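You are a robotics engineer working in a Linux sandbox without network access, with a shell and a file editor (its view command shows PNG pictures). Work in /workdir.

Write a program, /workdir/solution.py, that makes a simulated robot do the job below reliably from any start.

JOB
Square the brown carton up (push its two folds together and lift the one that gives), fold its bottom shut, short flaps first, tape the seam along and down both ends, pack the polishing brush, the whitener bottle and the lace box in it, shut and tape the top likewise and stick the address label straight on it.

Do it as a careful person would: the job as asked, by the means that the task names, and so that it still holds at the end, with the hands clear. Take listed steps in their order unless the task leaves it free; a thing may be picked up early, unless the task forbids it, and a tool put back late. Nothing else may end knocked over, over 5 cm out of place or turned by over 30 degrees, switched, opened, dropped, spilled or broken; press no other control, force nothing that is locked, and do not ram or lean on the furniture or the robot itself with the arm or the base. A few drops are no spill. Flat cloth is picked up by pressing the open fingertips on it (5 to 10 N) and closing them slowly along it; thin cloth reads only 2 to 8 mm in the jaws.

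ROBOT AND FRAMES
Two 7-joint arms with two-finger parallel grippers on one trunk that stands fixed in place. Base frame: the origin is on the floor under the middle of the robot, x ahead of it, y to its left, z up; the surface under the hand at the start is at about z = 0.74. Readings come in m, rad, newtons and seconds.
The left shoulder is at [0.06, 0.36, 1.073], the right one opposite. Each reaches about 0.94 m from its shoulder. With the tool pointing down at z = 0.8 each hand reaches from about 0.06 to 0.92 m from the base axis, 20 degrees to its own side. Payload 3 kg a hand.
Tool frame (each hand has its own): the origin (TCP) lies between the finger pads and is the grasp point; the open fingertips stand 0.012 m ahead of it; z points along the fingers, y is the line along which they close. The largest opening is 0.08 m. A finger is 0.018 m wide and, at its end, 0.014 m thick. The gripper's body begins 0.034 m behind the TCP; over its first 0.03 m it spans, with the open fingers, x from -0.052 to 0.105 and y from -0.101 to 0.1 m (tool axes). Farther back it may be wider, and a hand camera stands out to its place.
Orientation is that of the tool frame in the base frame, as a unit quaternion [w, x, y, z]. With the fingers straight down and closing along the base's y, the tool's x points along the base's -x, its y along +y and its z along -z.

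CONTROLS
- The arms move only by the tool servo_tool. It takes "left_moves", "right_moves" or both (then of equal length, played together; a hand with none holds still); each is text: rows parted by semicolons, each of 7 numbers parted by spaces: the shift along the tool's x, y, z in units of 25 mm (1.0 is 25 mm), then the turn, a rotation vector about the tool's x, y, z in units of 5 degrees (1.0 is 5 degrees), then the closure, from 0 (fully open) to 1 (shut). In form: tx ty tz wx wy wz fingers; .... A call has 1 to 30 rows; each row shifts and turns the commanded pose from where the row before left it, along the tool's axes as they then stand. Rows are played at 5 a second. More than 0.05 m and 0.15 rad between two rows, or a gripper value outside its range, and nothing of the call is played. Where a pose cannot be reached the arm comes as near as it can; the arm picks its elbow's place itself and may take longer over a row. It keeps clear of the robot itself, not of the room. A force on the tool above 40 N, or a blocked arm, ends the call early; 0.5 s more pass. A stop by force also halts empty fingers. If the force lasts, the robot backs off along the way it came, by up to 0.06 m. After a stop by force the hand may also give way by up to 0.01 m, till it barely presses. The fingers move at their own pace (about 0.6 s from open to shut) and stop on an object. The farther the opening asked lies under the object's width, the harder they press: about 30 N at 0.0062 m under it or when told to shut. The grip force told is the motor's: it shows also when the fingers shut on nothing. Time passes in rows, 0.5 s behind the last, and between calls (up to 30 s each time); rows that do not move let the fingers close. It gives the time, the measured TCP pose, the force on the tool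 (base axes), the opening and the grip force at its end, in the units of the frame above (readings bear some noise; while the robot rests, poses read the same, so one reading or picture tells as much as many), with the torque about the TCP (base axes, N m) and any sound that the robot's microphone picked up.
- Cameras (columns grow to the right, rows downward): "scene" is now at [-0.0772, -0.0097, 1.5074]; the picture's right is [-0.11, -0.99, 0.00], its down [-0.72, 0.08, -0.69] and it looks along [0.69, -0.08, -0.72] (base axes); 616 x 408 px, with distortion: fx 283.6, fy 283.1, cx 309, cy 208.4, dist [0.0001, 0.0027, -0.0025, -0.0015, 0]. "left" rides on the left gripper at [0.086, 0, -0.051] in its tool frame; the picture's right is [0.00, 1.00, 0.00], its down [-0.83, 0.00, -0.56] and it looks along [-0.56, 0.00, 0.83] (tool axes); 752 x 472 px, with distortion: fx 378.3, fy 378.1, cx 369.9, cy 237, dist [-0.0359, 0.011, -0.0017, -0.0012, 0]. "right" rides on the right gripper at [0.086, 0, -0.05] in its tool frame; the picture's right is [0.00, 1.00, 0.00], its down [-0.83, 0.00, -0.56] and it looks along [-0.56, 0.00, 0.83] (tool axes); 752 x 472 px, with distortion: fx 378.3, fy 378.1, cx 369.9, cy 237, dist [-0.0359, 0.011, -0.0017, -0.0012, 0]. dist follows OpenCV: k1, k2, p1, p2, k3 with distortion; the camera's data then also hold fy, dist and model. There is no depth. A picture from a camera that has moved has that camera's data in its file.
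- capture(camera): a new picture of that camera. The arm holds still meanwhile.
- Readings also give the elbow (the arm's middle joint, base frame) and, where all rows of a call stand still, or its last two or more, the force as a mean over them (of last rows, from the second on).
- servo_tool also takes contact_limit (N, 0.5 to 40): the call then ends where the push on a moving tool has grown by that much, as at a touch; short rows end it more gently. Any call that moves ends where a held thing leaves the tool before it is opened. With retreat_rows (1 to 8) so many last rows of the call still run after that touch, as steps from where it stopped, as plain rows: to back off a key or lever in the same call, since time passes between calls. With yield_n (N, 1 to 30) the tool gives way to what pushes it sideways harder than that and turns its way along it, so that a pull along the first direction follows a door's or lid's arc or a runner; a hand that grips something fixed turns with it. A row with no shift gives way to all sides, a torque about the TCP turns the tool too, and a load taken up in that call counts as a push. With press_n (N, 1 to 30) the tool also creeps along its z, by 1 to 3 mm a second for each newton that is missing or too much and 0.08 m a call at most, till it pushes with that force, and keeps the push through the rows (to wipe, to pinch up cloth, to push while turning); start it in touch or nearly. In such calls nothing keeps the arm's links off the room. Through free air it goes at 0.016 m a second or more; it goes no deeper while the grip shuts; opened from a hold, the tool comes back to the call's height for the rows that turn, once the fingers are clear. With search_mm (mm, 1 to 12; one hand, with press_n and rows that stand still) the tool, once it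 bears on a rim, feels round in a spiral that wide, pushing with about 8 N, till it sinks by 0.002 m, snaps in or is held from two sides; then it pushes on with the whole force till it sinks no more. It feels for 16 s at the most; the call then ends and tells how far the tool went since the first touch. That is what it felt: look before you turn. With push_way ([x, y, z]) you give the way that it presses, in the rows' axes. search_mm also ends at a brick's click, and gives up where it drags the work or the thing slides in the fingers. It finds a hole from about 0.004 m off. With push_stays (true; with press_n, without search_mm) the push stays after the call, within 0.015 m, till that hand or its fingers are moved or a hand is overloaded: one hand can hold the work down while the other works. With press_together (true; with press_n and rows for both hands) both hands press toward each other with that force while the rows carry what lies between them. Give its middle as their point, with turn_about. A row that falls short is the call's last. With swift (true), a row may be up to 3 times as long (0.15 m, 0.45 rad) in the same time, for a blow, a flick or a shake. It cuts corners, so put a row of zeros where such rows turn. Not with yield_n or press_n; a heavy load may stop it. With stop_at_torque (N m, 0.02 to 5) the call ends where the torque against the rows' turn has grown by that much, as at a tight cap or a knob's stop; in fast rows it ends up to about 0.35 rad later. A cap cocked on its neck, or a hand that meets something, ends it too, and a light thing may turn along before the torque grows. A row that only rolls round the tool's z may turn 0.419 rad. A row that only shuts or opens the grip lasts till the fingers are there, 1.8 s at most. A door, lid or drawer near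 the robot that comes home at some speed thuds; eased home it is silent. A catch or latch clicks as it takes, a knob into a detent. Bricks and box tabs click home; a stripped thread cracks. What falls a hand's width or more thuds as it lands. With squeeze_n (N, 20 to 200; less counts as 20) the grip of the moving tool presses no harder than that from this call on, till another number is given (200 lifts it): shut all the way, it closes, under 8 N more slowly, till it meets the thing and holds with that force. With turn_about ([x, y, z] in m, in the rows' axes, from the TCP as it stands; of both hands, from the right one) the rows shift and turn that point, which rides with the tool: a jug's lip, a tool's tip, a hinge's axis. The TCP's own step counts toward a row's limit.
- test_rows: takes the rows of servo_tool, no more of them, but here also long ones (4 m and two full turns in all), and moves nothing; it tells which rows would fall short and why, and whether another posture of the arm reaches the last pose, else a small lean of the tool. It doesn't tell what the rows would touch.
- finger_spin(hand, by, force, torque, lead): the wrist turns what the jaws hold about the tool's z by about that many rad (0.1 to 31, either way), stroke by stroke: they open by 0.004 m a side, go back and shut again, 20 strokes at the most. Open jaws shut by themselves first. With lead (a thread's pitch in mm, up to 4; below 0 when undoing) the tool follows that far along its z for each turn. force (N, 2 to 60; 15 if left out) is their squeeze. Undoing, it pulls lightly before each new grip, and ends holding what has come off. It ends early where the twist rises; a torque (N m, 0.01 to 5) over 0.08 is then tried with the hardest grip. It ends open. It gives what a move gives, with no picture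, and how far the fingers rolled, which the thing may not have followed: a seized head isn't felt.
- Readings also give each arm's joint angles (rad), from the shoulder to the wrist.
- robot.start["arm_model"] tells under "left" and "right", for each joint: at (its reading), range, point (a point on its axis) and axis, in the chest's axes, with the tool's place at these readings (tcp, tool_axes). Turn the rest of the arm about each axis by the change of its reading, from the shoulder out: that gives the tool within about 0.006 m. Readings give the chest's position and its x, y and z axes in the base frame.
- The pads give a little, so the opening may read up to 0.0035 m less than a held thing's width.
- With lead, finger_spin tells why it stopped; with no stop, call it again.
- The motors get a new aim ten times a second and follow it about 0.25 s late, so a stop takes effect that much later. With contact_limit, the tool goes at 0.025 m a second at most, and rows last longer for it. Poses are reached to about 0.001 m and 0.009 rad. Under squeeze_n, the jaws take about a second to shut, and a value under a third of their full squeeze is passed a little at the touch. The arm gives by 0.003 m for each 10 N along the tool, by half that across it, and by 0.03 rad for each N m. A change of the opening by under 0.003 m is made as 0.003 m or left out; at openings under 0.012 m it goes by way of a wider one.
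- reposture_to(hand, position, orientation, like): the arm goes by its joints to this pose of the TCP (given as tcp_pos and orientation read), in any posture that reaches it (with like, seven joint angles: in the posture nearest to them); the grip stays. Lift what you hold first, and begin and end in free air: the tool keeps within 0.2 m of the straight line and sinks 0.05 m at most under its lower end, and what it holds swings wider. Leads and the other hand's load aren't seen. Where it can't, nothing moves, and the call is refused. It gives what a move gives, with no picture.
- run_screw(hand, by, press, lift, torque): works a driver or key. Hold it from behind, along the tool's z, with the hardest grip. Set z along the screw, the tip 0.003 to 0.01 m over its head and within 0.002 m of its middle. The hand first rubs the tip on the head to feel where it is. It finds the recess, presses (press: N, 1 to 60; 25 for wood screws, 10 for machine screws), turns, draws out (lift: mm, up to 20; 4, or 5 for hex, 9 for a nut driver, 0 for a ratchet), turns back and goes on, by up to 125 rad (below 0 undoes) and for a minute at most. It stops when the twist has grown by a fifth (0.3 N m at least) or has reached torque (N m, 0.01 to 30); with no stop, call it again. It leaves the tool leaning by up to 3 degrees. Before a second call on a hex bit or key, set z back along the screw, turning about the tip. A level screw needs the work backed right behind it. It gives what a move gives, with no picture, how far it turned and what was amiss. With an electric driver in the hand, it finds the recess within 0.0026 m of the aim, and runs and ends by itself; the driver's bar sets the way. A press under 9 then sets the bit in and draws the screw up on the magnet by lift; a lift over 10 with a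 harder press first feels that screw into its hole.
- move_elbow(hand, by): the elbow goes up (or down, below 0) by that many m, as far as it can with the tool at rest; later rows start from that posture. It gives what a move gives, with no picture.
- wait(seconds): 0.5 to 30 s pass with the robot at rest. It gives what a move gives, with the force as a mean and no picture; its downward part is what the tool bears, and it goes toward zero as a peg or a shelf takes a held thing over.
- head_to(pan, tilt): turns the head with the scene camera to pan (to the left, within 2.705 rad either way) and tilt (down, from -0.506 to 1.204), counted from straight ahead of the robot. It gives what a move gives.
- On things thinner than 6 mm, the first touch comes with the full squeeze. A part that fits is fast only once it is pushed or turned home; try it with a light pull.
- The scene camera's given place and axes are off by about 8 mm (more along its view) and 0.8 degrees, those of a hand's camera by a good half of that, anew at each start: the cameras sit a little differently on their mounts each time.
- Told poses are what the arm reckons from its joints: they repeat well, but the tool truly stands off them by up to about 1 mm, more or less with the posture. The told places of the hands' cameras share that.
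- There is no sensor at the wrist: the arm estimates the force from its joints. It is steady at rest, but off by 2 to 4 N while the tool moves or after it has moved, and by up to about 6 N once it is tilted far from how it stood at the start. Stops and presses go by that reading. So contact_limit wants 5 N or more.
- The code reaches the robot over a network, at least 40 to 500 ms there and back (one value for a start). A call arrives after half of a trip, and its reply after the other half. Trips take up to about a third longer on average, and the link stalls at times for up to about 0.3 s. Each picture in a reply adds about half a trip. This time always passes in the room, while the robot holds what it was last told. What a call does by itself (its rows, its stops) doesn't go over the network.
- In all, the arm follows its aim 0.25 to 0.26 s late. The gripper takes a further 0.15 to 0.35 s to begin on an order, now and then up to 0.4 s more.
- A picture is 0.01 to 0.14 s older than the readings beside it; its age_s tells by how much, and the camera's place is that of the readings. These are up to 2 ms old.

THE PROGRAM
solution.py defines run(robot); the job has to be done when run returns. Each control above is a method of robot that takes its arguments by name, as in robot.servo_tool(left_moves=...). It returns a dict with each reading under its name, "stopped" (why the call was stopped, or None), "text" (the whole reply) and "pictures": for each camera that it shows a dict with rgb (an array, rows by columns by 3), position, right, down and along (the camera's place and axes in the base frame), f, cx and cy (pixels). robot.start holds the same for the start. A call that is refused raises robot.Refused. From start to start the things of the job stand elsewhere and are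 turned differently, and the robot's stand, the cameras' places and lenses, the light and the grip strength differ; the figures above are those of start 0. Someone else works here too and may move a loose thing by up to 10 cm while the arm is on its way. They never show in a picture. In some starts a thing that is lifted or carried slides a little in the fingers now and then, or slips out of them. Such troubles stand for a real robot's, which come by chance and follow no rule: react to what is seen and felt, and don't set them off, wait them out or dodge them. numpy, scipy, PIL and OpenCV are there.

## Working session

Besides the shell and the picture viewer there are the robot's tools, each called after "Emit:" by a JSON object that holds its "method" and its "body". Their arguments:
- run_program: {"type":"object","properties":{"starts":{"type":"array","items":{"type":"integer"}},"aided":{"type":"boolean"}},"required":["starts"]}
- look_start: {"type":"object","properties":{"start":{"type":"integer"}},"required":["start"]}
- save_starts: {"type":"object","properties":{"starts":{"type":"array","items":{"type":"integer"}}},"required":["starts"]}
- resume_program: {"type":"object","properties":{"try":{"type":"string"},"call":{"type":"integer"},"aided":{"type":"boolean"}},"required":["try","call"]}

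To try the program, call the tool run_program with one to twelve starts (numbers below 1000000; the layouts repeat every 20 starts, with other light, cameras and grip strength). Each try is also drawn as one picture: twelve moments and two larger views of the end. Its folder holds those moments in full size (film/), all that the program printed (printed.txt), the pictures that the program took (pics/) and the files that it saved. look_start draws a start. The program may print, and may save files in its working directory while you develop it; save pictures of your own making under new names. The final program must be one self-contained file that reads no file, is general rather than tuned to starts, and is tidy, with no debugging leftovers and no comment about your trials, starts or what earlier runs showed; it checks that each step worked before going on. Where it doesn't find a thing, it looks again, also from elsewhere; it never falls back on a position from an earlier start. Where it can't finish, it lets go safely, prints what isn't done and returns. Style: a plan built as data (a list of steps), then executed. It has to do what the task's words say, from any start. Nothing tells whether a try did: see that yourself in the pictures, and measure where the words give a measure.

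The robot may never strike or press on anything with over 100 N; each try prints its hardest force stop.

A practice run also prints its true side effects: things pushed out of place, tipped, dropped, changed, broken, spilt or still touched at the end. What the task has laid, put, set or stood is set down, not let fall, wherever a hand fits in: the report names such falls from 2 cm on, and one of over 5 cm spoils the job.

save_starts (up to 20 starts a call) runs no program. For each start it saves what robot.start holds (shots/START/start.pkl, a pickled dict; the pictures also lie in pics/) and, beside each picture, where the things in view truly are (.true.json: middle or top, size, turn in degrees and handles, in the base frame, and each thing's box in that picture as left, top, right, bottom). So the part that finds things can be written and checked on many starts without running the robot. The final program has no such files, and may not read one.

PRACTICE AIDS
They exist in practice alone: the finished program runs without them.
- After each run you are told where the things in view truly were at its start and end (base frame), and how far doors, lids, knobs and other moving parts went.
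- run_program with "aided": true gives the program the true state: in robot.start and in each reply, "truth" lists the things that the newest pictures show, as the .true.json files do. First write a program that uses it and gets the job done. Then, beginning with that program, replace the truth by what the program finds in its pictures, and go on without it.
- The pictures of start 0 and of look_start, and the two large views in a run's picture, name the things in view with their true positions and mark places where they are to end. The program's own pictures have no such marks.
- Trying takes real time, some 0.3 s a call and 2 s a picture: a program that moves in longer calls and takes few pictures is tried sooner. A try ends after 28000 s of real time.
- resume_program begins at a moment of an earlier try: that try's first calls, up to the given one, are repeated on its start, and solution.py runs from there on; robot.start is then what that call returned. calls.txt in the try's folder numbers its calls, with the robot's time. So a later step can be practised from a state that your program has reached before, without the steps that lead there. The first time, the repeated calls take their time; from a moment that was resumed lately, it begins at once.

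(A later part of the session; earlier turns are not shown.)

```bash
cd /workdir && cat parts/72_square.py parts/74_shut.py
```

```text
def best_of(candidates, rate, patience=250):
    """The best of the first candidates: the more have been rated, the less is enough. `rate` is told the merit to beat."""
    best = (0, None)
    for tried, candidate in enumerate(itertools.islice(candidates, 3 * patience)):
        best = max(best, (rate(candidate, best[0]), candidate), key=lambda rated: rated[0])
        if best[0] > np.interp(tried, (0, patience), (0.9, 0.25)):
            break
    return best


def slides(bench):
    """Free paths along which the flat carton can be slid, the shortest first."""
    carton, blocks = bench.carton, bench.blocks()
    outline = carton._replace(x=0, y=0, yaw=0).points()
    needed = min(0.012, carton.room(blocks) - 0.001)
    queue, met = [(0, (0, 0, 0), [])], {(0, 0, 0)}
    while queue:
        far, cell, path = heapq.heappop(queue)
        here = carton.with_numbers(carton.numbers() + np.pad(vec(0.015, 0.015, 5) * cell, (0, 5)))
        room = clearance(posed(outline, here[1:4]), 0.0, blocks)
        if room < needed or here.x < bench.edge + 0.07 or far > 0.35:
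            continue
        if room > 0.012:
            yield path + [here]
        for step in itertools.product((-1, 0, 1), repeat=3):
            beyond = tuple(np.add(cell, step))
            if beyond not in met:
                met.add(beyond)
                heapq.heappush(queue, (far + 0.015 * np.linalg.norm(step), beyond, path + [here]))


def opened(flat):
    x, y, _ = flat.middle - 0.003 * flat.along
    return flat._replace(x=x, y=y, shear=22)


def standing_plan(bench, carton, each=12):
    """The merit, the choice and the goal for standing the lying carton up where both hands can reach it."""
    best = (0, None, None)
    for aside, further in itertools.product((0, math.copysign(0.05, carton.y), math.copysign(0.1, carton.y)), (0, 0.05, -0.05)):
        goal = Carton(BOTTOM_UP, *(carton.middle + further * carton.across + aside * carton.along)[:2], carton.yaw, 40)
        if best[0] < 0.7 and goal.room(bench.blocks()) > 0.02 and goal.overhang(bench.edge) < -0.01:
            reach = 1.5 * bench.choose(for_both(pinching_ways, [goal, goal]), [goal.body()], each=2 * each)[0]
            if reach > best[0]:
                merit, choices = bench.choose_either(standing_ways(carton, goal), each=each)
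                best = max(best, (min(merit, reach), choices, goal), key=lambda plan: plan[0])
    return best


def opening_merit(bench, flat, to_beat=0):
    if min(flat.x - 0.1, flat.x - flat.along[0] * (LENGTH + WIDTH) / 2) < bench.edge:
        return 0
    merit = bench.choose(for_both(opening_ways, flat), each=6)[0]
    return min(merit, standing_plan(bench, opened(flat), each=3)[0]) if merit > to_beat else 0


def slide_clear(bench):
    """Slides the flat carton to where the hands can open it and stand it up."""
    hands = bench.hands

    def rate(path, to_beat):
        merit = opening_merit(bench, path[-1], to_beat)
        return min(merit, 2 * bench.choose(for_both(dragging_ways, path), each=4)[0]) if merit > to_beat else 0

    def room(name, by=0 * X):
        return bench.carton.room(blocks_of(name, bench.things[name] + by))

    for _ in range(6):
        if bench.carton.shear > 15 or opening_merit(bench, bench.carton) > 0.45:
            return
        merit, path = best_of(slides(bench), rate, 1000)
        if not path:
            nearest = min(GOODS, key=room)
            move_aside(bench, nearest, lambda by: room(nearest, by) > room(nearest) + 0.06)
            continue
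        if len(path) == 1:
            return
        tracks = bench.begin(bench.choose(for_both(dragging_ways, path)))
        bench.expect(path[-1], *path[1:-1:3])
        hands.alight({h: poses[1] for h, poses in tracks.items()})
        hands.play(tracks, 2, -1, step=0.012, swing=0.05, hold=1)
        hands.play(tracks, -1)
        bench.locate()
    raise Trouble("there is no room to open the carton")


def open_carton(bench):
    hands, flat = bench.hands, bench.carton
    if flat.shear > 15:
        return
    tracks = bench.begin(bench.choose(for_both(opening_ways, flat)))
    bench.expect(opened(flat), *(opened(flat)._replace(shear=shear) for shear in (10, 15, 20, 30, 35, 40)))
    hands.play(tracks, 1, 2, step=0.025, hold=1)
    hands.play(tracks, 2, 3, step=0.004, hold=1)
    hands.play(tracks, 3, 7, step=0.005)
    hands.play(tracks, 7, 14, step=0.012, hold=8)
    hands.play(tracks, 14, -1, step=0.012)
    hands.play(tracks, -1)
    if bench.locate().shear < 15:
        raise Trouble("the carton did not open")


def stand_up(bench):
    hands, lying = bench.hands, bench.carton
    if lying.stance != LYING:
        return
    *rated, goal = standing_plan(bench, lying)
    tracks = bench.begin(rated)
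    bench.expect(goal, *(goal._replace(shear=shear) for shear in (28, 34, 46, 52, 60)))
    hands.play(tracks, 1, 4, step=0.02)
    hands.play(tracks, 4, 13, step=0.012, hold=3)
    check_pinch(hands, tracks)
    hands.play(tracks, 13, -2, step=0.015, hold=2)
    hands.play(tracks, -2, -1, hold=3)
    hands.play(tracks, -1)
    if bench.locate().stance == LYING:
        raise Trouble("the carton did not stand up")


def check_pinch(hands, tracks):
    for hand in tracks:
        if hands.aim[hand].gap == 0 and not 0.0012 < hands.gap(hand) < 0.007:
            raise Trouble(f"the {hand} hand missed the flap")


def carry(bench, rated, goal, hold_at=None):
    """Takes hold of the standing carton and draws it along the chosen ways."""
    hands = bench.hands
    tracks = bench.begin(rated)
    bench.expect(goal, *(goal._replace(shear=shear) for shear in (66, 74, 82, 98, 106)))
    hands.play(tracks, 1, 2, step=0.02)
    hands.play(tracks, 2, 3, step=0.005, hold=4)
    check_pinch(hands, tracks)
    if hold_at:
        hands.play(tracks, 3, 3 + hold_at, step=0.015, swing=0.1, hold=5)
    hands.play(tracks, 3 + (hold_at or 0), -2, step=0.015, swing=0.1, hold=2)
    hands.play(tracks, -2, -1, hold=3)
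    hands.play(tracks, -1)
    return bench.locate()


def places_near(bench, carton, reach, yaws):
    """Free places for the standing carton, the nearest first."""
    steps = np.arange(-reach, reach + 0.001, 0.025)
    places = [carton._replace(x=carton.x + x, y=carton.y + y, yaw=carton.yaw + yaw) for x in steps for y in steps for yaw in yaws]
    places.sort(key=lambda c: math.dist(c[1:3], carton[1:3]) + 0.001 * abs(c.yaw - carton.yaw))
    return (c for c in places if c.overhang(bench.edge) < -0.012 and c.room(bench.blocks()) > 0.02)


def true_up(bench):
    """Shears the standing carton past the square by as much as it springs back."""
    spring = 45
    for _ in range(4):
        carton = bench.carton
        if abs(carton.shear - 90) < 2.5:
            return
        peak = 90 + math.copysign(spring, 90 - carton.shear)

        def plan(square, each):
            sheared = square._replace(shear=peak)
            path = [carton, *glide(carton, square, 5), *glide(square, sheared, 4), *glide(sheared, square, 4)]
            if min(c.room(bench.blocks()) for c in path[2:]) < 0.012 or max(c.overhang(bench.edge) for c in path) > 0.01:
                return 0, None
            return bench.choose(for_both(pinching_ways, path), bulk=[carton.body()], each=each)

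        places = places_near(bench, carton._replace(shear=90), 0.1, (0, -15, 15, -30, 30))
        place = best_of(places, lambda place, to_beat: plan(place, 6)[0], 100)[1]
        if not place:
            raise Trouble("there is no room to square the carton")
        carry(bench, plan(place, THOROUGH), place, hold_at=9)
    raise Trouble("the carton does not stay square")


def folding_plan(bench, carton, ways, each):
    return bench.choose(for_both(ways, carton), [carton.body()], each=each // 3, close=[carton.block()])


def fold_short_flaps(bench):
    hands, carton = bench.hands, bench.carton
    if max(carton.flaps[::2]) > 20:
        return
    tracks = bench.begin(folding_plan(bench, carton, short_flap_ways, THOROUGH))
    bench.expect(*(carton._replace(flaps=(carton.flaps[0], a, carton.flaps[2], b)) for a in (96, 76) for b in (96, 76)))
    hands.play(tracks, 1, 2, step=0.025)
    hands.play(tracks, 2, 7, step=0.01)
    hands.play(tracks, 7, 9, step=0.004)
    hands.wait(8)
    if max(hands.pose(hand).p[2] - hands.aim[hand].p[2] for hand in HANDS) > 0.005:
        raise Trouble("something is in the way of a short flap")
    hands.play(tracks, 9, step=0.025)
    if min(bench.locate().flaps[1::2]) < 60:
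        raise Trouble("the short flaps do not stay down")


def fold_long_flaps(bench):
    hands, carton = bench.hands, bench.carton
    if min(carton.flaps[::2]) > FOLDED:
        return
    tracks = bench.begin(folding_plan(bench, carton, long_flap_ways, THOROUGH))
    bench.expect(*(carton._replace(flaps=(angle, 90, angle, 90)) for angle in (48, 38, 58, 25)))
    hands.play(tracks, 1, 3, step=0.02)
    hands.play(tracks, 3, 8, step=0.008)
    hands.wait(5)
    hands.play(tracks, 8, step=0.02)
    if min(bench.locate().flaps[::2]) <= FOLDED:
        raise Trouble("the long flaps do not stay folded")


def tape_plan(bench, carton, each, to_beat=0):
    """The merit, the gun's way, and the other hand's ways to hold the carton ahead of the gun and behind it."""
    shut, blocks = carton._replace(flaps=SHUT), bench.blocks(GUN)
    pickings = bench.pickings(GUN, "right", carton)
    guns = [choice for grip in GRIPS[GUN] if any(picking.way.note is grip for picking in pickings)
            for choice in bench.planner.rate("right", tape_ways(shut, grip), blocks, [shut.block()], load_of(GUN, grip), each)]
    holds, best = {}, (to_beat, None)
    for gun in varied(sorted(guns, key=lambda choice: -choice.merit), 8):
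        way, (centres, radii) = gun.way.side, gun.balls
        rated = [(gun.merit, gun)]
        for phase, ways in ((slice(HANDOVER + 1), holding_ways), (slice(RESUME, None), steadying_ways)):
            if min(merit for merit, _ in rated) > best[0]:
                if (way, ways) not in holds:
                    holds[way, ways] = bench.planner.rate("left", ways(shut, way), blocks, [shut.block()], each=each // 8 + 1)
                rated.append(beside(holds[way, ways], centres[phase], radii))
        merits, choices = zip(*rated)
        if min(merits) > best[0]:
            best = min(merits), choices
    return best if best[1] else (0, None)


def shutting_merit(bench, carton, to_beat, each=20):
    merit = tape_plan(bench, carton, each, to_beat)[0]
    for ways in (short_flap_ways, long_flap_ways):
        if merit > to_beat and min(carton.flaps[::2]) <= FOLDED:
            merit = min(merit, folding_plan(bench, carton, ways, each)[0])
    return merit


def work_places(bench):
    """Free places for the standing carton, those first that mostly suit both arms: ahead and aslant."""
    places = [bench.carton._replace(x=bench.edge + x, y=y, yaw=bench.carton.yaw + wrap(yaw - bench.carton.yaw, 180), shear=90)
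              for x in np.arange(0.11, 0.32, 0.03) for y in np.arange(-0.36, 0.05, 0.04) for yaw in range(0, 180, 10)]
    places.sort(key=lambda c: math.hypot(c.x - 0.5, c.y + 0.18) + 0.003 * abs(wrap(c.yaw - 25, 180)))
    return (c for c in places if c.overhang(bench.edge) < 0.01 and c.room(bench.blocks()) > 0.02)


def carrying_plan(bench, place, each):
    """The carton is drawn by its short flaps while they stand, by one alone once it cannot shear, else by two corners."""
    carton = bench.carton
    steps = 2 + round(math.dist(carton[1:3], place[1:3]) / 0.06 + abs(place.yaw - carton.yaw) / 20)
    path = [carton, *glide(carton, place, steps)]
    if min(c.room(bench.blocks()) for c in path[1:]) < 0.012:
        return 0, None
    if max(carton.flaps) > 15:
        return bench.choose(for_both(caging_ways, path), each=each)
    ways = for_both(pinching_ways, path)
    if carton.stance == UPRIGHT:
        return bench.choose_either(ways["left"], bulk=[carton.body()], each=each)
    return bench.choose(ways, bulk=[carton.body()], each=each)


def make_room(merit_of, wanted, bench):
    """Brings the standing carton to where the arms can do the coming work on it."""
    def rate(place, to_beat):
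        merit = merit_of(bench, place, to_beat)
        return min(merit, 2 * carrying_plan(bench, place, 4)[0]) if merit > to_beat else 0

    for enough in (wanted, 0.3, 0.2, 0.1):
        here = merit_of(bench, bench.carton, 0, THOROUGH)
        if here > enough:
            return
        merit, place = best_of(work_places(bench), rate)
        if merit > here:
            carry(bench, carrying_plan(bench, place, THOROUGH), place)
        elif here > 0.1:
            return
    raise Trouble("there is no place to work on the carton")


def press_down(bench, choice):
    """The left hand comes down on the carton's top while the right one stays where it is."""
    hands = bench.hands
    hands.grip({"left": choice.way.poses[0].gap})
    hover, near, *down = bench.take_up((choice.merit, {"left": choice}), busy="right")["left"]
    hands.move("left", near, step=0.02)
    hands.move("left", *down, shifted(down[-1], -0.01 * Z), step=0.005, hold=1)
    if not -0.0085 < hands.pose("left").p[2] - down[-1].p[2] < 0.006:
        raise Trouble("the left hand does not rest on shut flaps")
    return hover


def tape_seam(bench):
    hands, carton = bench.hands, bench.carton
    merit, choices = tape_plan(bench, carton, THOROUGH)
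    if not choices:
        raise Trouble("the tape gun cannot be led over the carton")
    gun, ahead, behind = choices
    take(bench, "right", GUN, [c for c in bench.pickings(GUN, "right", carton) if c.way.note is gun.way.note], FIRM)
    tracks = bench.take_up((merit, {"right": gun}))
    bench.recheck()
    hover = press_down(bench, ahead)
    bench.expect(carton._replace(shear=90, flaps=SHUT))
    hands.play(tracks, 1, 2, step=0.02)
    hands.play(tracks, 2, 4, step=0.006)
    longer = hands.feel_down("right", tracks["right"][4], 0.016, 0.02) - TOP_GIVE
    nose = gun.way.note.axes.T @ X
    tracks = {"right": [shifted(pose, -longer * pose.R @ nose) for pose in tracks["right"]]}
    hands.play(tracks, 4, HANDOVER + 1, step=0.008, swing=0.05)
    hands.move("left", hover, step=0.02)
    hands.park(bench.everything(), busy="right")
    hands.play(tracks, HANDOVER + 1, RESUME + 1, step=0.008, swing=0.05)
    hover = press_down(bench, behind)
    hands.play(tracks, RESUME + 1, -5, step=0.008, swing=0.05)
    hands.play(tracks, -5, -2, step=0.005, hold=1)
    hands.play(tracks, -2, step=0.02)
    hands.move("left", hover, step=0.02)
    put_back(bench, "right")
    if not bench.locate().shut:
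        raise Trouble("the tape does not hold the flaps")
    check_tape(bench)


def check_tape(bench):
    """Looks with a hand's camera whether the tape runs along each half of the seam and down its end."""
    carton = bench.carton
    for way in (1, -1):
        rated = bench.choose_either(inspecting_ways(carton, way), bulk=[carton.block()])
        view = bench.view(*bench.take_up(rated))
        seam = [carton.at(way * along, 0, CARD) for along in np.arange(0, 0.115, 0.01)]
        wall = [carton.at(way * (LENGTH / 2 + CARD), 0, -down) for down in np.arange(0.01, 0.045, 0.008)]
        points = np.array(seam + wall)
        bare = view.shows(points) & (view.sample(cv2.dilate(view.redness, np.ones((5, 5))), view.project(points)) < 0.22)
        if bare.sum() > 1:
            raise Trouble("there are gaps in the tape")


def turning_plan(bench, carton, each):
    """The merit and the choices for rolling the carton over between the hands, where it stands."""
    best = (0, None)
    for wall, hand in itertools.product(range(4), HANDS):
        out = heading(carton.yaw + 90 * wall)
        thick, radius = (WIDTH, 0.17) if wall % 2 else (LENGTH, 0.145)
        swept = upright_block(carton.middle, bearing(out), thick, 2 * radius, 0.99 - radius, 0.99 + radius)
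        if out[1] * (1 if hand == "left" else -1) > -0.3 and clearance(points_of(swept), 0.0, bench.blocks()) > 0.005:
            ways = {hand: rolling_ways(carton, out), OTHER[hand]: backing_ways(carton, -out)}
            best = max(best, bench.choose(ways, bulk=[carton.block(), swept], each=each), key=lambda rated: rated[0])
    return best


def turning_merit(bench, carton, to_beat, each=20):
    return 1 if carton.stance == UPRIGHT else turning_plan(bench, carton, each // 2)[0]


def turn_over(bench):
    hands, carton = bench.hands, bench.carton
    if carton.stance == UPRIGHT:
        return
    tracks = bench.begin(turning_plan(bench, carton, THOROUGH))
    lengthwise = abs((tracks["left"][1].p - tracks["right"][1].p) @ carton.along) > WIDTH
    bench.expect(Carton(UPRIGHT, carton.x, carton.y, carton.yaw + 180 * lengthwise))
    hands.play(tracks, 1, 2, step=0.02)
    hands.play(tracks, 2, 3, step=0.004, hold=2)
    hands.play(tracks, 3, 5, step=0.015, hold=1)
    hands.play(tracks, 5, 11, swing=0.11)
    hands.play(tracks, 11, 12, step=0.02)
    hands.play(tracks, 12, 13, step=0.004, hold=1)
    hands.play(tracks, 13, 14, step=0.005)
    hands.play(tracks, 14, step=0.02)
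    if bench.locate().stance != UPRIGHT:
        raise Trouble("the carton was not turned over")
```

```bash
cd /workdir && cat parts/76_pack.py parts/78_label.py parts/80_plan.py; cat dev/run.py; cat mk.py
```

```text
def stowing_plan(bench, carton, name, each):
    """The merit and the choice of the hand that is best placed to put a thing in."""
    plans, pose, block = [(0, None)], bench.things[name], carton.block()
    for hand in HANDS:
        merit, choices = bench.choose({hand: stowing_ways(carton, name)}, each=each, close=[lowered(block, 0.008)])
        if merit and not bench.pickings(name, hand, carton):
            slid = pose + 0.06 * heading(bearing(carton.middle - pose))
            merit = min(merit, 0.91, bench.choose({hand: fetching_ways(slid, GRIPS[name])}, without=bench.things, each=6)[0])
        plans.append((merit, choices))
    return max(plans, key=lambda plan: plan[0])


def packing_merit(bench, carton, to_beat, each=20):
    merit = shutting_merit(bench, carton, to_beat, each)
    for name in GOODS:
        if merit > to_beat and name in bench.things:
            merit = min(merit, stowing_plan(bench, carton, name, each // 2)[0])
    return merit


def pack(name, bench):
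    hands = bench.hands
    if name not in bench.things:
        return
    choices = stowing_plan(bench, bench.carton, name, THOROUGH)[1]
    if not choices:
        raise Trouble(f"no hand can bring the {name} into the carton")
    hand, = choices
    for _ in range(3):
        if not bench.pickings(name, hand, bench.carton):
            move_aside(bench, name, lambda by: all(bench.pickings(name, hand, bench.carton, by - short * unit(by)) for short in (0, 0.014)))
    take(bench, hand, name, bench.pickings(name, hand, bench.carton), GENTLE)
    tracks = bench.begin((1, choices))
    hands.play(tracks, 1, 5, step=0.008, swing=0.05)
    hands.play(tracks, 5, -3, step=0.003, swing=0.03, contact_limit=12)
    hands.play(tracks, -3, -2, step=0.0015, hold=1, contact_limit=8)
    if abs(hands.gap(hand) - GRIPS[name][0].width) > 0.005 or hands.pose(hand).p[2] > tracks[hand][-3].p[2] + 0.012:
        raise Trouble(f"the {name} did not reach the carton's floor")
    hands.grip({hand: tracks[hand][-1].gap}, squeeze_n=FIRM)
    del bench.held[hand]
    hands.load[hand] = NO_LOAD
    hands.play(tracks, -2, step=0.012)
    bench.locate()


def labelling_plan(bench, carton, each):
    """The merit, the hand, and the side of its camera with which the label can be both peeled off and laid on."""
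    pose, best = bench.things[LABEL], (0, None, None)
    for hand, camera in itertools.product(HANDS, (1, -1)):
        merit = bench.choose({hand: peeling_ways(pose, camera)}, [*blocks_of(LABEL, pose), carton.block()], [LABEL], each)[0]
        if merit > best[0]:
            merit = min(merit, bench.choose({hand: laying_ways(carton, camera)}, [carton.block()], each=each)[0])
            best = max(best, (merit, hand, camera), key=lambda plan: plan[0])
    return best


def labelling_merit(bench, carton, to_beat, each=20):
    return labelling_plan(bench, carton, each)[0] if LABEL in bench.things else 1


def peel_label(bench):
    if LABEL not in bench.things:
        return
    hands, pose = bench.hands, bench.things[LABEL]
    _, hand, camera = labelling_plan(bench, bench.carton, THOROUGH)
    if not hand:
        raise Trouble("no hand can bring the label to the carton")
    feeder = blocks_of(LABEL, pose)
    tracks = bench.begin(bench.choose({hand: peeling_ways(pose, camera)}, [*feeder, bench.carton.block()], [LABEL], THOROUGH))
    hands.play(tracks, 1, 2, step=0.015)
    hands.play(tracks, 2, 4, step=0.005, hold=1)
    hands.play(tracks, 4, 5, hold=5, squeeze_n=FIRM)
    if not 0.0001 < hands.gap(hand) < 0.002:
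        raise Trouble(f"the {hand} hand missed the label's tab")
    hands.play(tracks, 5, 6, step=0.005)
    hands.play(tracks, 6, step=0.012, hold=1)
    if hands.gap(hand) < 0.0001:
        raise Trouble("the label slipped from the fingers")
    del bench.things[LABEL]
    bench.fixed += feeder
    bench.held[hand], hands.load[hand] = (LABEL, camera, pose), LABEL_LOAD


def lay_label(bench):
    hands = bench.hands
    for hand, (_, camera, _) in list(bench.held.items()):
        tracks = bench.begin(bench.choose({hand: laying_ways(bench.carton, camera)}, [bench.carton.block()], each=THOROUGH))
        hands.play(tracks, 1, 2, step=0.008)
        hands.play(tracks, 2, 6, step=0.004, hold=2)
        hands.play(tracks, 6, 7, hold=3)
        del bench.held[hand]
        hands.load[hand] = NO_LOAD
        hands.play(tracks, 7, 8, step=0.004, hold=2)
        hands.play(tracks, 8, step=0.015)
    label_on_top(bench)


def label_on_top(bench):
    """The pose of the label where it lies flat on the carton."""
    carton = bench.locate()
    view = bench.view()
    top = shape_of(view, [view.project(np.array([carton.at(x * 0.13, y * 0.095, CARD) for x, y in ((1, 1), (1, -1), (-1, -1), (-1, 1))]))])
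    up = RIM[carton.stance] + CARD - TABLE
    kind = Kind([prism(0, 0, LABEL_LENGTH, 0.076, up, up + 0.0005)], white, (carton.yaw,))
    for seen in sightings(view, kind, top & (view.arm_depth > 2)):
        if seen.match > 0.7:
            return seen.pose
    raise Trouble("the label does not lie flat on the carton")


def press_label(bench):
    hands, pose = bench.hands, label_on_top(bench)
    rated = bench.choose_either(dabbing_ways(bench.carton, pose), bulk=[bench.carton.block()], each=THOROUGH)
    (hand, poses), = bench.begin(rated).items()
    height = hands.feel_down(hand, poses[1], 0.008, 0.012)
    dabs = [shifted(dab, (height + up) * Z) for dab in poses[1:-1] for up in (0.008, -0.006, -0.006, -0.006, 0.008)]
    hands.move(hand, *dabs[1:], step=0.005)
    hands.move(hand, poses[-1], step=0.02)
    if abs(wrap(label_on_top(bench)[2] - bench.carton.yaw, 180)) > 6:
        print("The label sits askew.")


# ---------------------------------------------------------------- the plan

ROOMY, WORKABLE, TRIES = 0.8, 0.2, 5

PLAN = [
    ("find the things", [survey]),
    ("square the carton up", [slide_clear, open_carton, stand_up, true_up]),
    ("fold the bottom shut", [partial(make_room, shutting_merit, ROOMY), fold_short_flaps, fold_long_flaps]),
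    ("tape the bottom", [partial(make_room, shutting_merit, WORKABLE), tape_seam]),
    ("turn the carton over", [partial(make_room, turning_merit, ROOMY), turn_over]),
    ("pack the lace box", [partial(make_room, packing_merit, ROOMY), partial(pack, BOX)]),
    ("pack the polishing brush", [partial(make_room, packing_merit, WORKABLE), partial(pack, BRUSH)]),
    ("pack the whitener bottle", [partial(make_room, packing_merit, WORKABLE), partial(pack, BOTTLE)]),
    ("fold the top shut", [partial(make_room, shutting_merit, WORKABLE), fold_short_flaps, fold_long_flaps]),
    ("tape the top", [partial(make_room, shutting_merit, WORKABLE), tape_seam]),
    ("lay the label on", [partial(make_room, labelling_merit, 2 * WORKABLE), peel_label, lay_label]),
    ("press the label down", [press_label]),
]


def let_go(bench):
    """After a mishap: draws the hands back, sets down what they hold and looks at everything anew."""
    hands = bench.hands
    hands.back_out(bench.held)
    bench.rated = {}
    for hand, (name, _, pose) in list(bench.held.items()):
        if hands.gap(hand) < (0.0001 if name == LABEL else 0.01):
            print(f"The {name} has slipped out of the {hand} hand.")
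            del bench.held[hand]
            bench.things[name], hands.load[hand] = pose, NO_LOAD
        elif name != LABEL:
            put_back(bench, hand)
    if bench.carton:
        bench.locate()


def carry_out(bench, text, acts):
    """Does one step of the plan, letting go and beginning it again after a mishap. Tells whether it is done."""
    bench.planner.shunned = {h: [] for h in HANDS}
    for attempt in range(TRIES + 1):
        try:
            if attempt:
                let_go(bench)
            if attempt < TRIES:
                for act in acts:
                    bench.hands.trail = []
                    act(bench)
                return True
        except (Trouble, bench.robot.Refused) as trouble:
            print(f"Trouble while trying to {text}: {trouble}")
    return False


def run(robot):
    bench = Bench(robot)
    for done, (text, acts) in enumerate(PLAN):
        if not carry_out(bench, text, acts):
            print("Not done: " + "; ".join(text for text, _ in PLAN[done:]))
            return
    print("The carton is packed, taped and labelled.")


# ---- development harness
import pickle,base64,time,traceback,json
np.set_printoptions(precision=3,suppress=True,linewidth=200)
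class Proxy:
    def __init__(s,r): s.r=r; s.start=r.start; s.Refused=r.Refused; s.T={}; s.q={}; s.log=open('log.txt','w'); s.ql=open('joints.txt','w'); s.t=r.start.get('time_s',0)
    def __getattr__(s,n):
        f=getattr(s.r,n)
        def g(**k):
            try: o=f(**k)
            except s.Refused as e: print('REFUSED',n,{a:np.round(b,3) if isinstance(b,list) else b for a,b in k.items()},'from',s.q.get(k.get('hand')),e,file=s.log,flush=True); raise
            s.q={h:o.get(h+'_joint angles',s.q.get(h)) for h in HANDS}
            if 'like' in k and np.abs(np.array(k['like'])-s.q[k['hand']]).max()>0.05: print('OTHER POSTURE',np.round(k['like'],2),s.q[k['hand']],file=s.log)
            s.t=o.get('time_s',s.t)
            if n!='capture': print(n,s.t,s.q,file=s.ql,flush=True)
            if o.get('truth'): s.T={t['name']:t for t in o['truth']}
            extra=[l for l in o['text'].split('\n') if l and not l.startswith(("left","right","chest","head","time_s","truth","stops so far"))]
            print('%.1f'%s.t,n,{a:(b.count(';')+1 if isinstance(b,str) and 'moves' in a else b) for a,b in k.items() if a not in('position','orientation','like')},*('%s p%s F%s g%.1f/%.0f'%(h[0],o.get(h+'_tcp_pos'),o.get(h+'_contact_force'),1000*o.get(h+'_finger_gap',0),o.get(h+'_grasp_force',0)) for h in HANDS if n!='capture'),str(extra)[:300] if n!='capture' else brief(s.T),file=s.log,flush=True)
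            return o
        return g
def brief(T):
    c=T.get("brown carton",{})
    return '%s %s/%s '%(c.get('centre'),c.get('yaw'),c.get('tilt'))+" ".join("".join(w[0] for w in n.split()[2:]).upper()+"=%.0f"%t["now"] for n,t in T.items() if ("flap" in n and abs(t["now"])>2) or "left wall" in n)
def cs(c): return c and '%s %.4f %.4f yaw %.1f sh %.1f fl %s'%(c.stance,c.x,c.y,c.yaw,c.shear,np.round(c.flaps))
def plain(v):
    if isinstance(v,tuple) and hasattr(v,'_fields'): return ('NT',type(v).__name__,[plain(x) for x in v])
    if isinstance(v,np.ndarray): return ('A',v.tolist())
    if isinstance(v,dict): return {k:plain(x) for k,x in v.items()}
    if isinstance(v,list): return [plain(x) for x in v]
    if isinstance(v,tuple): return ('T',[plain(x) for x in v])
    if isinstance(v,np.generic): return v.item()
    return v
def unplain(v):
    if isinstance(v,tuple): return globals()[v[1]](*map(unplain,v[2])) if v[0]=='NT' else np.array(v[1]) if v[0]=='A' else tuple(map(unplain,v[1]))
    if isinstance(v,dict): return {k:unplain(x) for k,x in v.items()}
    if isinstance(v,list): return [unplain(x) for x in v]
    return v
def save(b,k):
    st={a:v for a,v in vars(b).items() if a not in('robot','hands','planner','rated')}
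    open('state%02d.txt'%k,'w').write(repr(dict(t=b.robot.t,bench=plain(st),aim=plain(b.hands.aim),load=plain(b.hands.load),model=b.robot.start['arm_model'])))
def restore(robot,S):
    robot.start['arm_model']=S['model']
    if 'left_tcp_pos' not in robot.start or 'chest position' not in robot.start: robot.start.update(robot.wait(seconds=0.5))
    b=Bench(robot); vars(b).update(unplain(S['bench'])); b.hands.aim=unplain(S['aim'])
    b.hands.load={h:(np.array(l[0]).reshape(-1,3),np.array(l[1])) for h,l in unplain(S['load']).items()}
    return b
_View=View.__init__
def _view(self,picture,mount,balls,n=[0]):
    _View(self,picture,mount,balls); n[0]+=1
    pickle.dump(({k:(cv2.imencode('.png',v)[1] if k=='rgb' else v) for k,v in picture.items()},mount.copy(),balls),open('view%03d.pkl'%n[0],'wb'))
View.__init__=_view
def name_of(act): return act.__name__ if hasattr(act,'__name__') else act.func.__name__
def run(robot):
    robot=Proxy(robot)
    b=restore(robot,STATE) if STATE else Bench(robot)
    def logged(k,act):
        def g(b):
            t0,c0=time.time(),time.process_time()
            print('##',k,name_of(act),file=robot.log,flush=True)
            try: act(b)
            except Exception as e:
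                msg=('FAILED',k,name_of(act),'t=%.0f'%robot.t,repr(e)[:200],[f'{f.name}:{f.lineno}' for f in traceback.extract_tb(e.__traceback__)][1:6])
                print(*msg); print(*msg,file=robot.log,flush=True); robot.capture(camera='scene'); raise
            finally: print('#=',k,name_of(act),'t=%.0f real %.0f cpu %.0f'%(robot.t,time.time()-t0,time.process_time()-c0),cs(b.carton),'|',brief(robot.T),file=robot.log,flush=True)
        return g
    for k,(text,acts) in list(enumerate(PLAN))[FIRST:LAST]:
        acts=[logged(k,a) for a in acts]
        try: ok=carry_out(b,text,acts) if RETRY else ([a(b) for a in acts],True)[1]
        except Exception as e: ok=False; print(repr(e)[:200],[f'{f.name}:{f.lineno}' for f in traceback.extract_tb(e.__traceback__)][-3:])
        if not ok: print('GAVE UP at',k,text); return
        save(b,k+1)
    print('ALL DONE',cs(b.carton),'|',brief(robot.T))
#!/usr/bin/env python3
# mk.py [from RUN] FIRST LAST [retry] [extra.py] : development solution.py
import sys,glob,re,py_compile,os
os.chdir('/workdir'); a=sys.argv[1:]; state='None'
if a[0]=='from':
    run=glob.glob('runs/%s*'%a[1])[0]; a=a[2:]
    state=open(glob.glob(run+'/**/state%02d.txt'%int(a[0]),recursive=True)[0]).read(); t=eval(state)['t']
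    L=[l for l in open(run+'/calls.txt') if re.search(r'(?<![\d.])%s(?!\d)'%re.escape('%.1f'%t),l[:40])]
    print(run,t,[l[:60] for l in L])
src=''.join(open(f).read() for f in sorted(glob.glob('parts/[0-8]*.py')))+open('dev/run.py').read()
src+='\nFIRST,LAST,RETRY=%s,%s,%s\nSTATE=%s\n'%(a[0],a[1],'retry' in a,state)
for x in a[2:]:
    if x.endswith('.py'): src+=open(x).read()
open('solution.py','w').write(src); py_compile.compile('solution.py',doraise=True)
```

```bash
cd /workdir && cat dev/f30.py; echo ------; cat dev/x_cap.py; echo ------; cat dev/tapes.py; echo -----; cat dev/lib.py; cat dev/sub.py; cat dev/dry.py; cat dev/bg.sh
```

```text
exec(open('/workdir/dev/lib.py').read())
ims=[]
for run in ('067_start36','069_start29','067_start22','067_start32'):
    fs=[f for f in sorted(glob.glob(f'runs/{run}/view*.pkl')) if cv2.imdecode(pickle.load(open(f,'rb'))[0]['rgb'],1).shape[1]>700]
    vs=[loadview(f) for f in fs]; vs=[v for v in vs if v.told_place[2]<1.0 and v.told_place[1]<-0.4]
    v=vs[-1]; free=v.arm_depth>2
    m=KINDS[GUN].colour(*np.moveaxis(v.colour,2,0)); im=v.rgb.copy(); im[m&free]=(0,255,0); im[~free]//=2; ims.append(cv2.resize(im,None,fx=.6,fy=.6))
    print(run,[(s.pose,round(s.match,2),round(s.seen,2)) for s in sightings(v,KINDS[GUN],free)][:2],v.colour[60:200:30,340].tolist().__repr__()[:0],v.colour[40:200:40,330].round(2).tolist())
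sheet(ims,2)
------
def gun_in_hand(b):
    b.view(); t=b.robot.T.get('red tape gun'); P=b.hands.pose('right')
    return t and (((np.array(t['centre'])-P.p)@P.R).round(4).tolist(),t.get('yaw'),t.get('tilt'))
def capacity(b):
    H=b.hands
    for x,tilt,camera in ((-0.034,25,1),(-0.031,0,1),(-0.031,15,-1)):
        grip=Grip(vec(x,-0.017,ROLLER[2]),tool_axes(leaning(-X,tilt),camera*X),0.022); GRIPS[GUN]=[grip]; b.rated={}
        for _ in range(3):
            try: take(b,'right',GUN,b.pickings(GUN,'right',b.carton),FIRM); break
            except Trouble as e: print(e)
        print('grip',x,tilt,camera,'lifted',gun_in_hand(b))
        axes=turn(Z,90); roller=vec(0.47,-0.05,1.12)
        P=Pose(roller+axes@(grip.point-ROLLER),axes@grip.axes,0.0)
        b.take_up(b.choose({'right':[Way([P])]},each=60)); H.wait(1)
        print(' there',gun_in_hand(b),H.force('right'),H.now['right_grasp_force'])
        H.grip({'left':0}); b.take_up((1,{'left':b.planner.rate('left',[Way([Pose(roller+0.08*Z,tool_axes(-Z,Y),0.0)])],[],each=60)[0]}),busy='right')
        for s in (1,-1):
            L=Pose(roller+s*0.034*X-0.01*Z,tool_axes(-Z,Y),0.0)
            H.move('left',shifted(L,0.08*Z),L,step=0.02,hold=3); H.wait(1)
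            f0,t0=H.force('left'),np.array(H.now['right_torque']); rows=[]
            for k in range(12):
                H.shift('right',s*0.003*X,hold=2); rows.append((s*(H.force('left')-f0)[0],s*(np.array(H.now['right_torque'])-t0)[2],1000*H.gap('right')))
            H.move('right',P,step=0.01,hold=2); rows=np.array(rows)
            print(' ',s,'F',rows[:,0].round(1),'\n   T',rows[:,1].round(2),'\n   g',rows[:,2].round(1),'after',H.gap('right'),gun_in_hand(b))
            H.move('left',shifted(L,0.08*Z),step=0.02)
        H.park(b.everything(),busy='right'); put_back(b,'right'); H.wait(1); b.locate()
PLAN[3]=('x',[capacity])
------
import sys,re,glob
# tapes.py RUNglob : the gun hand's calls on the two walls
for d in sorted(sum((glob.glob('/workdir/runs/'+a) for a in sys.argv[1:]),[])):
    L=open(d+'/log.txt').read().split('\n')
    def f(l):
        m=re.search(r' r p\[(.*?)\] F\[(.*?)\] g([\d.]+)/(\d+) (.*)',l); return 'F[%s] g%s/%s %s'%(m[2].replace(',',''),m[3],m[4],'rip'*0+str(m[5].count('rip'))+'r')
    for i,l in enumerate(L):
        if 'snap' in l and i>20:
            j=max(k for k in range(i) if 'tape gun seen' in L[k]); calls=[x for x in L[j:i] if "{'right_moves'" in x]
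            print(d[-11:],l.split()[0],'near',f(calls[4]),'>',f(calls[5]),'| far',f(calls[-2]),'>',f(calls[-1]))
-----
import pickle,json,glob,sys,time
exec(''.join(open(f).read() for f in sorted(glob.glob('/workdir/parts/[0-8]*.py'))))
np.set_printoptions(precision=3,suppress=True,linewidth=220)
_r=open('/workdir/dev/run.py').read()
exec(_r[_r.index('def cs('):_r.index('def save(')])
def truth(s):
    T={}
    for f in glob.glob(f'/workdir/shots/{s%20}/pics/*.true.json'):
        for t in json.load(open(f))['things']: T[t['name'].replace('red ','')]=t
    return T
def loadview(f,mounts=None):
    p,m,b=pickle.load(open(f,'rb')); p['rgb']=cv2.imdecode(p['rgb'],1)
    cam='scene' if p['rgb'].shape[1]<700 else ('left' if np.linalg.norm(b[0][8:8+40]-p['position'],axis=1).min()<0.03 else 'right')
    v=View(p,mounts[cam] if mounts else m,b); v.name=cam
    K=np.array([[p['f'],0,p['cx']],[0,p['fy'],p['cy']],[0,0,1]]); v.rgb=cv2.undistort(p['rgb'],K,np.array(p['dist']))
    return v
def state(run,k): return unplain(eval(open(glob.glob(f'/workdir/runs/{run}*/state%02d.txt'%k)[0]).read())['bench'])
def up(v,z): return cv2.resize(v.rgb,None,fx=z,fy=z,interpolation=cv2.INTER_CUBIC)
def px(q,z): return ((q+.5)*z-.5).round().astype(np.int32)
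def draw(v,im,c,z,col=(0,255,0)):
    for q in v.project(edge_pieces(v,c)[0](c)): cv2.line(im,tuple(px(q[0],z)),tuple(px(q[-1],z)),col)
def sheet(ims,cols):
    h=max(i.shape[0] for i in ims); w=max(i.shape[1] for i in ims); W=np.zeros((h*((len(ims)+cols-1)//cols),w*cols,3),np.uint8)
    for k,i in enumerate(ims): W[h*(k//cols):h*(k//cols)+i.shape[0],w*(k%cols):w*(k%cols)+i.shape[1]]=i
    cv2.imwrite('/workdir/my/m.png',W[...,::-1])
class Fake:
    def __init__(s,d): s.start=d
def scene(s):
    b=Bench(Fake(pickle.load(open(f'/workdir/shots/{s}/start.pkl','rb')))); vars(b).update(unplain(pickle.load(open('/workdir/my/scenes.pkl','rb'))[s])); return b
import os; os.chdir('/workdir')
def sub(p,a,b,n=1):
    import glob
    p=glob.glob('parts/%s*'%p)[0] if '/' not in p else p
    s=open(p).read(); assert a in s,(p,a); assert n==0 or s.count(a)==n,(p,s.count(a),a); open(p,'w').write(s.replace(a,b))
# dry.py layouts... : the whole plan with kinematics only
exec(open('/workdir/dev/lib.py').read())
import os,io,contextlib
class Refused(Exception): pass
def dry(s,first=1,last=12,b=None):
    b=b or scene(s); H=b.hands; b.robot.Refused=Refused; b.robot.log=open(os.devnull,'w'); out=[]
    Q={h:H.parkings(h)[0] for h in HANDS}
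    def fk(h): _,_,p,R=b.planner.arms[h].forward(Q[h][None]); return Pose(p[0],R[0],H.aim[h].gap)
    H.pose=fk; H.posture=lambda h:Q[h]; H.wait=lambda t:None; H.force=lambda h:np.zeros(3)
    for h in HANDS: H.aim[h]=fk(h)._replace(gap=OPEN)
    def gap(h):
        if H.aim[h].gap>0: return H.aim[h].gap
        if h in b.held: return 0.0003 if b.held[h][0]==LABEL else b.held[h][1].width
        p=H.aim[h].p
        for n,t in b.things.items():
            if n==LABEL:
                if math.dist(p[:2],t[:2])<0.06 and p[2]<1.01 and abs(H.aim[h].R[2,2])<0.8: return 0.0003
            elif math.dist(p[:2],t[:2])<(0.06 if n==GUN else 0.02) and p[2]<0.82: return GRIPS[n][0].width
        return 0.003
    H.gap=gap
    def follow(tracks,step=0.04,swing=0.13,hold=0,**o):
        for goals in zip(*tracks.values()):
            legs={h:(H.aim[h],g,Rotation.from_matrix(H.aim[h].R.T@g.R).as_rotvec()) for h,g in zip(tracks,goals)}
            n=max(math.ceil(max(np.linalg.norm(g.p-a.p)/0.03,np.linalg.norm(w)/0.13,0.5)) for a,g,w in legs.values())
            for k in np.arange(1,n+1)/n:
                H.trail.append(dict(H.aim))
                for h,(a,g,w) in legs.items():
                    P=Pose(a.p+(g.p-a.p)*k,a.R@Rotation.from_rotvec(w*k).as_matrix(),g.gap)
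                    q,miss=b.planner.arms[h].solve(Q[h][None],P.p[None],P.R[None],4)
                    if miss[0]>0.003: H.fail({h:Q[h]},h+' out of reach')
                    Q[h]=q[0]; H.aim[h]=P
                room=min(H.rooms(h,Q[h][None],Q[OTHER[h]],[]).min() for h in HANDS)
                if room<-0.015: H.fail({h:Q[h] for h in tracks},'meets the robot %.3f'%room)
        return False
    def swing(h,end,pose=None): Q[h]=end; H.aim[h]=(pose or fk(h))._replace(gap=H.aim[h].gap); return True
    H.follow=follow; H.swing=swing; H.feel_down=lambda h,pose,a,bl:(follow({h:[pose]}),0.006*(abs(pose.R[2,2])<0.8))[1]
    def locate(): H.park(b.everything()); b.maybe=[b.carton]; return b.carton
    b.locate=locate; b.recheck=lambda:None; b.view=lambda c='scene':None
    b.sight=lambda v,n,near=None,seen=0:Sighting(b.things[n].copy(),None,None,1,1)
    tu=b.take_up
    def take_up(rated,busy=None): out.append('%.1f'%rated[0]); return tu(rated,busy)
    b.take_up=take_up
    g=globals()
    def check_tape(bench):
        for way in (1,-1): bench.take_up(bench.choose_either(inspecting_ways(bench.carton,way),bulk=[bench.carton.block()]))
    def press_down(bench,choice):
        H.grip({'left':choice.way.poses[0].gap}); hover,*down=bench.take_up((choice.merit,{'left':choice}),busy='right')['left']; H.move('left',*down); return hover
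    def sliding(top,by):
        b.slid=top,by; return g['_sliding'](top,by)
    g.setdefault('_sliding',sliding_ways); g.setdefault('_slide_free',move_aside)
    def slide(bench,name,suits): b.slid=0,0; g['_slide_free'](bench,name,suits); b.things[name]=b.things[name]+b.slid[1]; out.append('slid')
    g.update(check_tape=check_tape,press_down=press_down,sliding_ways=sliding,move_aside=slide,label_on_top=lambda bench:vec(*bench.locate().at(0,-0.041,0)[:2],bench.carton.yaw))
    t00=time.process_time(); ok=True
    for k,(text,acts) in list(enumerate(PLAN))[first:last]:
        def wrapd(act):
            def f(b):
                c=b.carton; t0=time.process_time(); act(b); name=getattr(act,'__name__',None) or act.func.__name__
                if name in('make_room','slide_clear') and c is not b.carton: out.append('@(%.2f %.2f %.0f)'%(b.carton.x,b.carton.y,wrap(b.carton.yaw,180)))
                if time.process_time()-t0>15: out.append('%ds'%(time.process_time()-t0))
            return f
        out.append('|%d'%k); buf=io.StringIO()
        with contextlib.redirect_stdout(buf): ok=carry_out(b,text,[wrapd(a) for a in acts])
        if buf.getvalue(): out.append(str([l.split(': ',1)[-1][:44] for l in buf.getvalue().strip().split('\n')][:3]))
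        if not ok: break
        pickle.dump(plain({a:v for a,v in vars(b).items() if a in('mounts','table','fixed','carton','maybe','things','held','homes')}),open(f'/workdir/my/dry{s}_{k+1}.pkl','wb'))
    # the weakest merit of each step only
    line=[];low=None
    for w in out:
        if w[0].isdigit() and w[-1]!='s': low=min(low or 9,float(w))
        else:
            if w[0]=='|' and low is not None: line.append('%.1f'%low); low=None
            line.append(w)
    print(s,'OK' if ok else 'FAIL','%ds'%(time.process_time()-t00),' '.join(line).replace('| ','|'),low,flush=True)
def dried(s,k):
    b=scene(s); vars(b).update(unplain(pickle.load(open(f'/workdir/my/dry{s}_{k}.pkl','rb')))); return b
if __name__=='__main__':
    for s in sys.argv[1:]:
        s,_,k=s.partition(':')
        dry(int(s),int(k),b=dried(int(s),int(k))) if k else dry(int(s))
#!/bin/bash
# bg.sh script args... : two at a time, output in my/bg.txt
export OMP_NUM_THREADS=1 OPENBLAS_NUM_THREADS=1; f=$1; shift; : > /workdir/my/bg.txt
printf '%s\n' ${@:-$(seq 0 19)} | xargs -P2 -I{} sh -c "timeout 900 python3 $f {} >> /workdir/my/bg.txt 2>&1 || echo {} TIMEOUT/CRASH >> /workdir/my/bg.txt"; sort -s -n -k1,1 /workdir/my/bg.txt
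```

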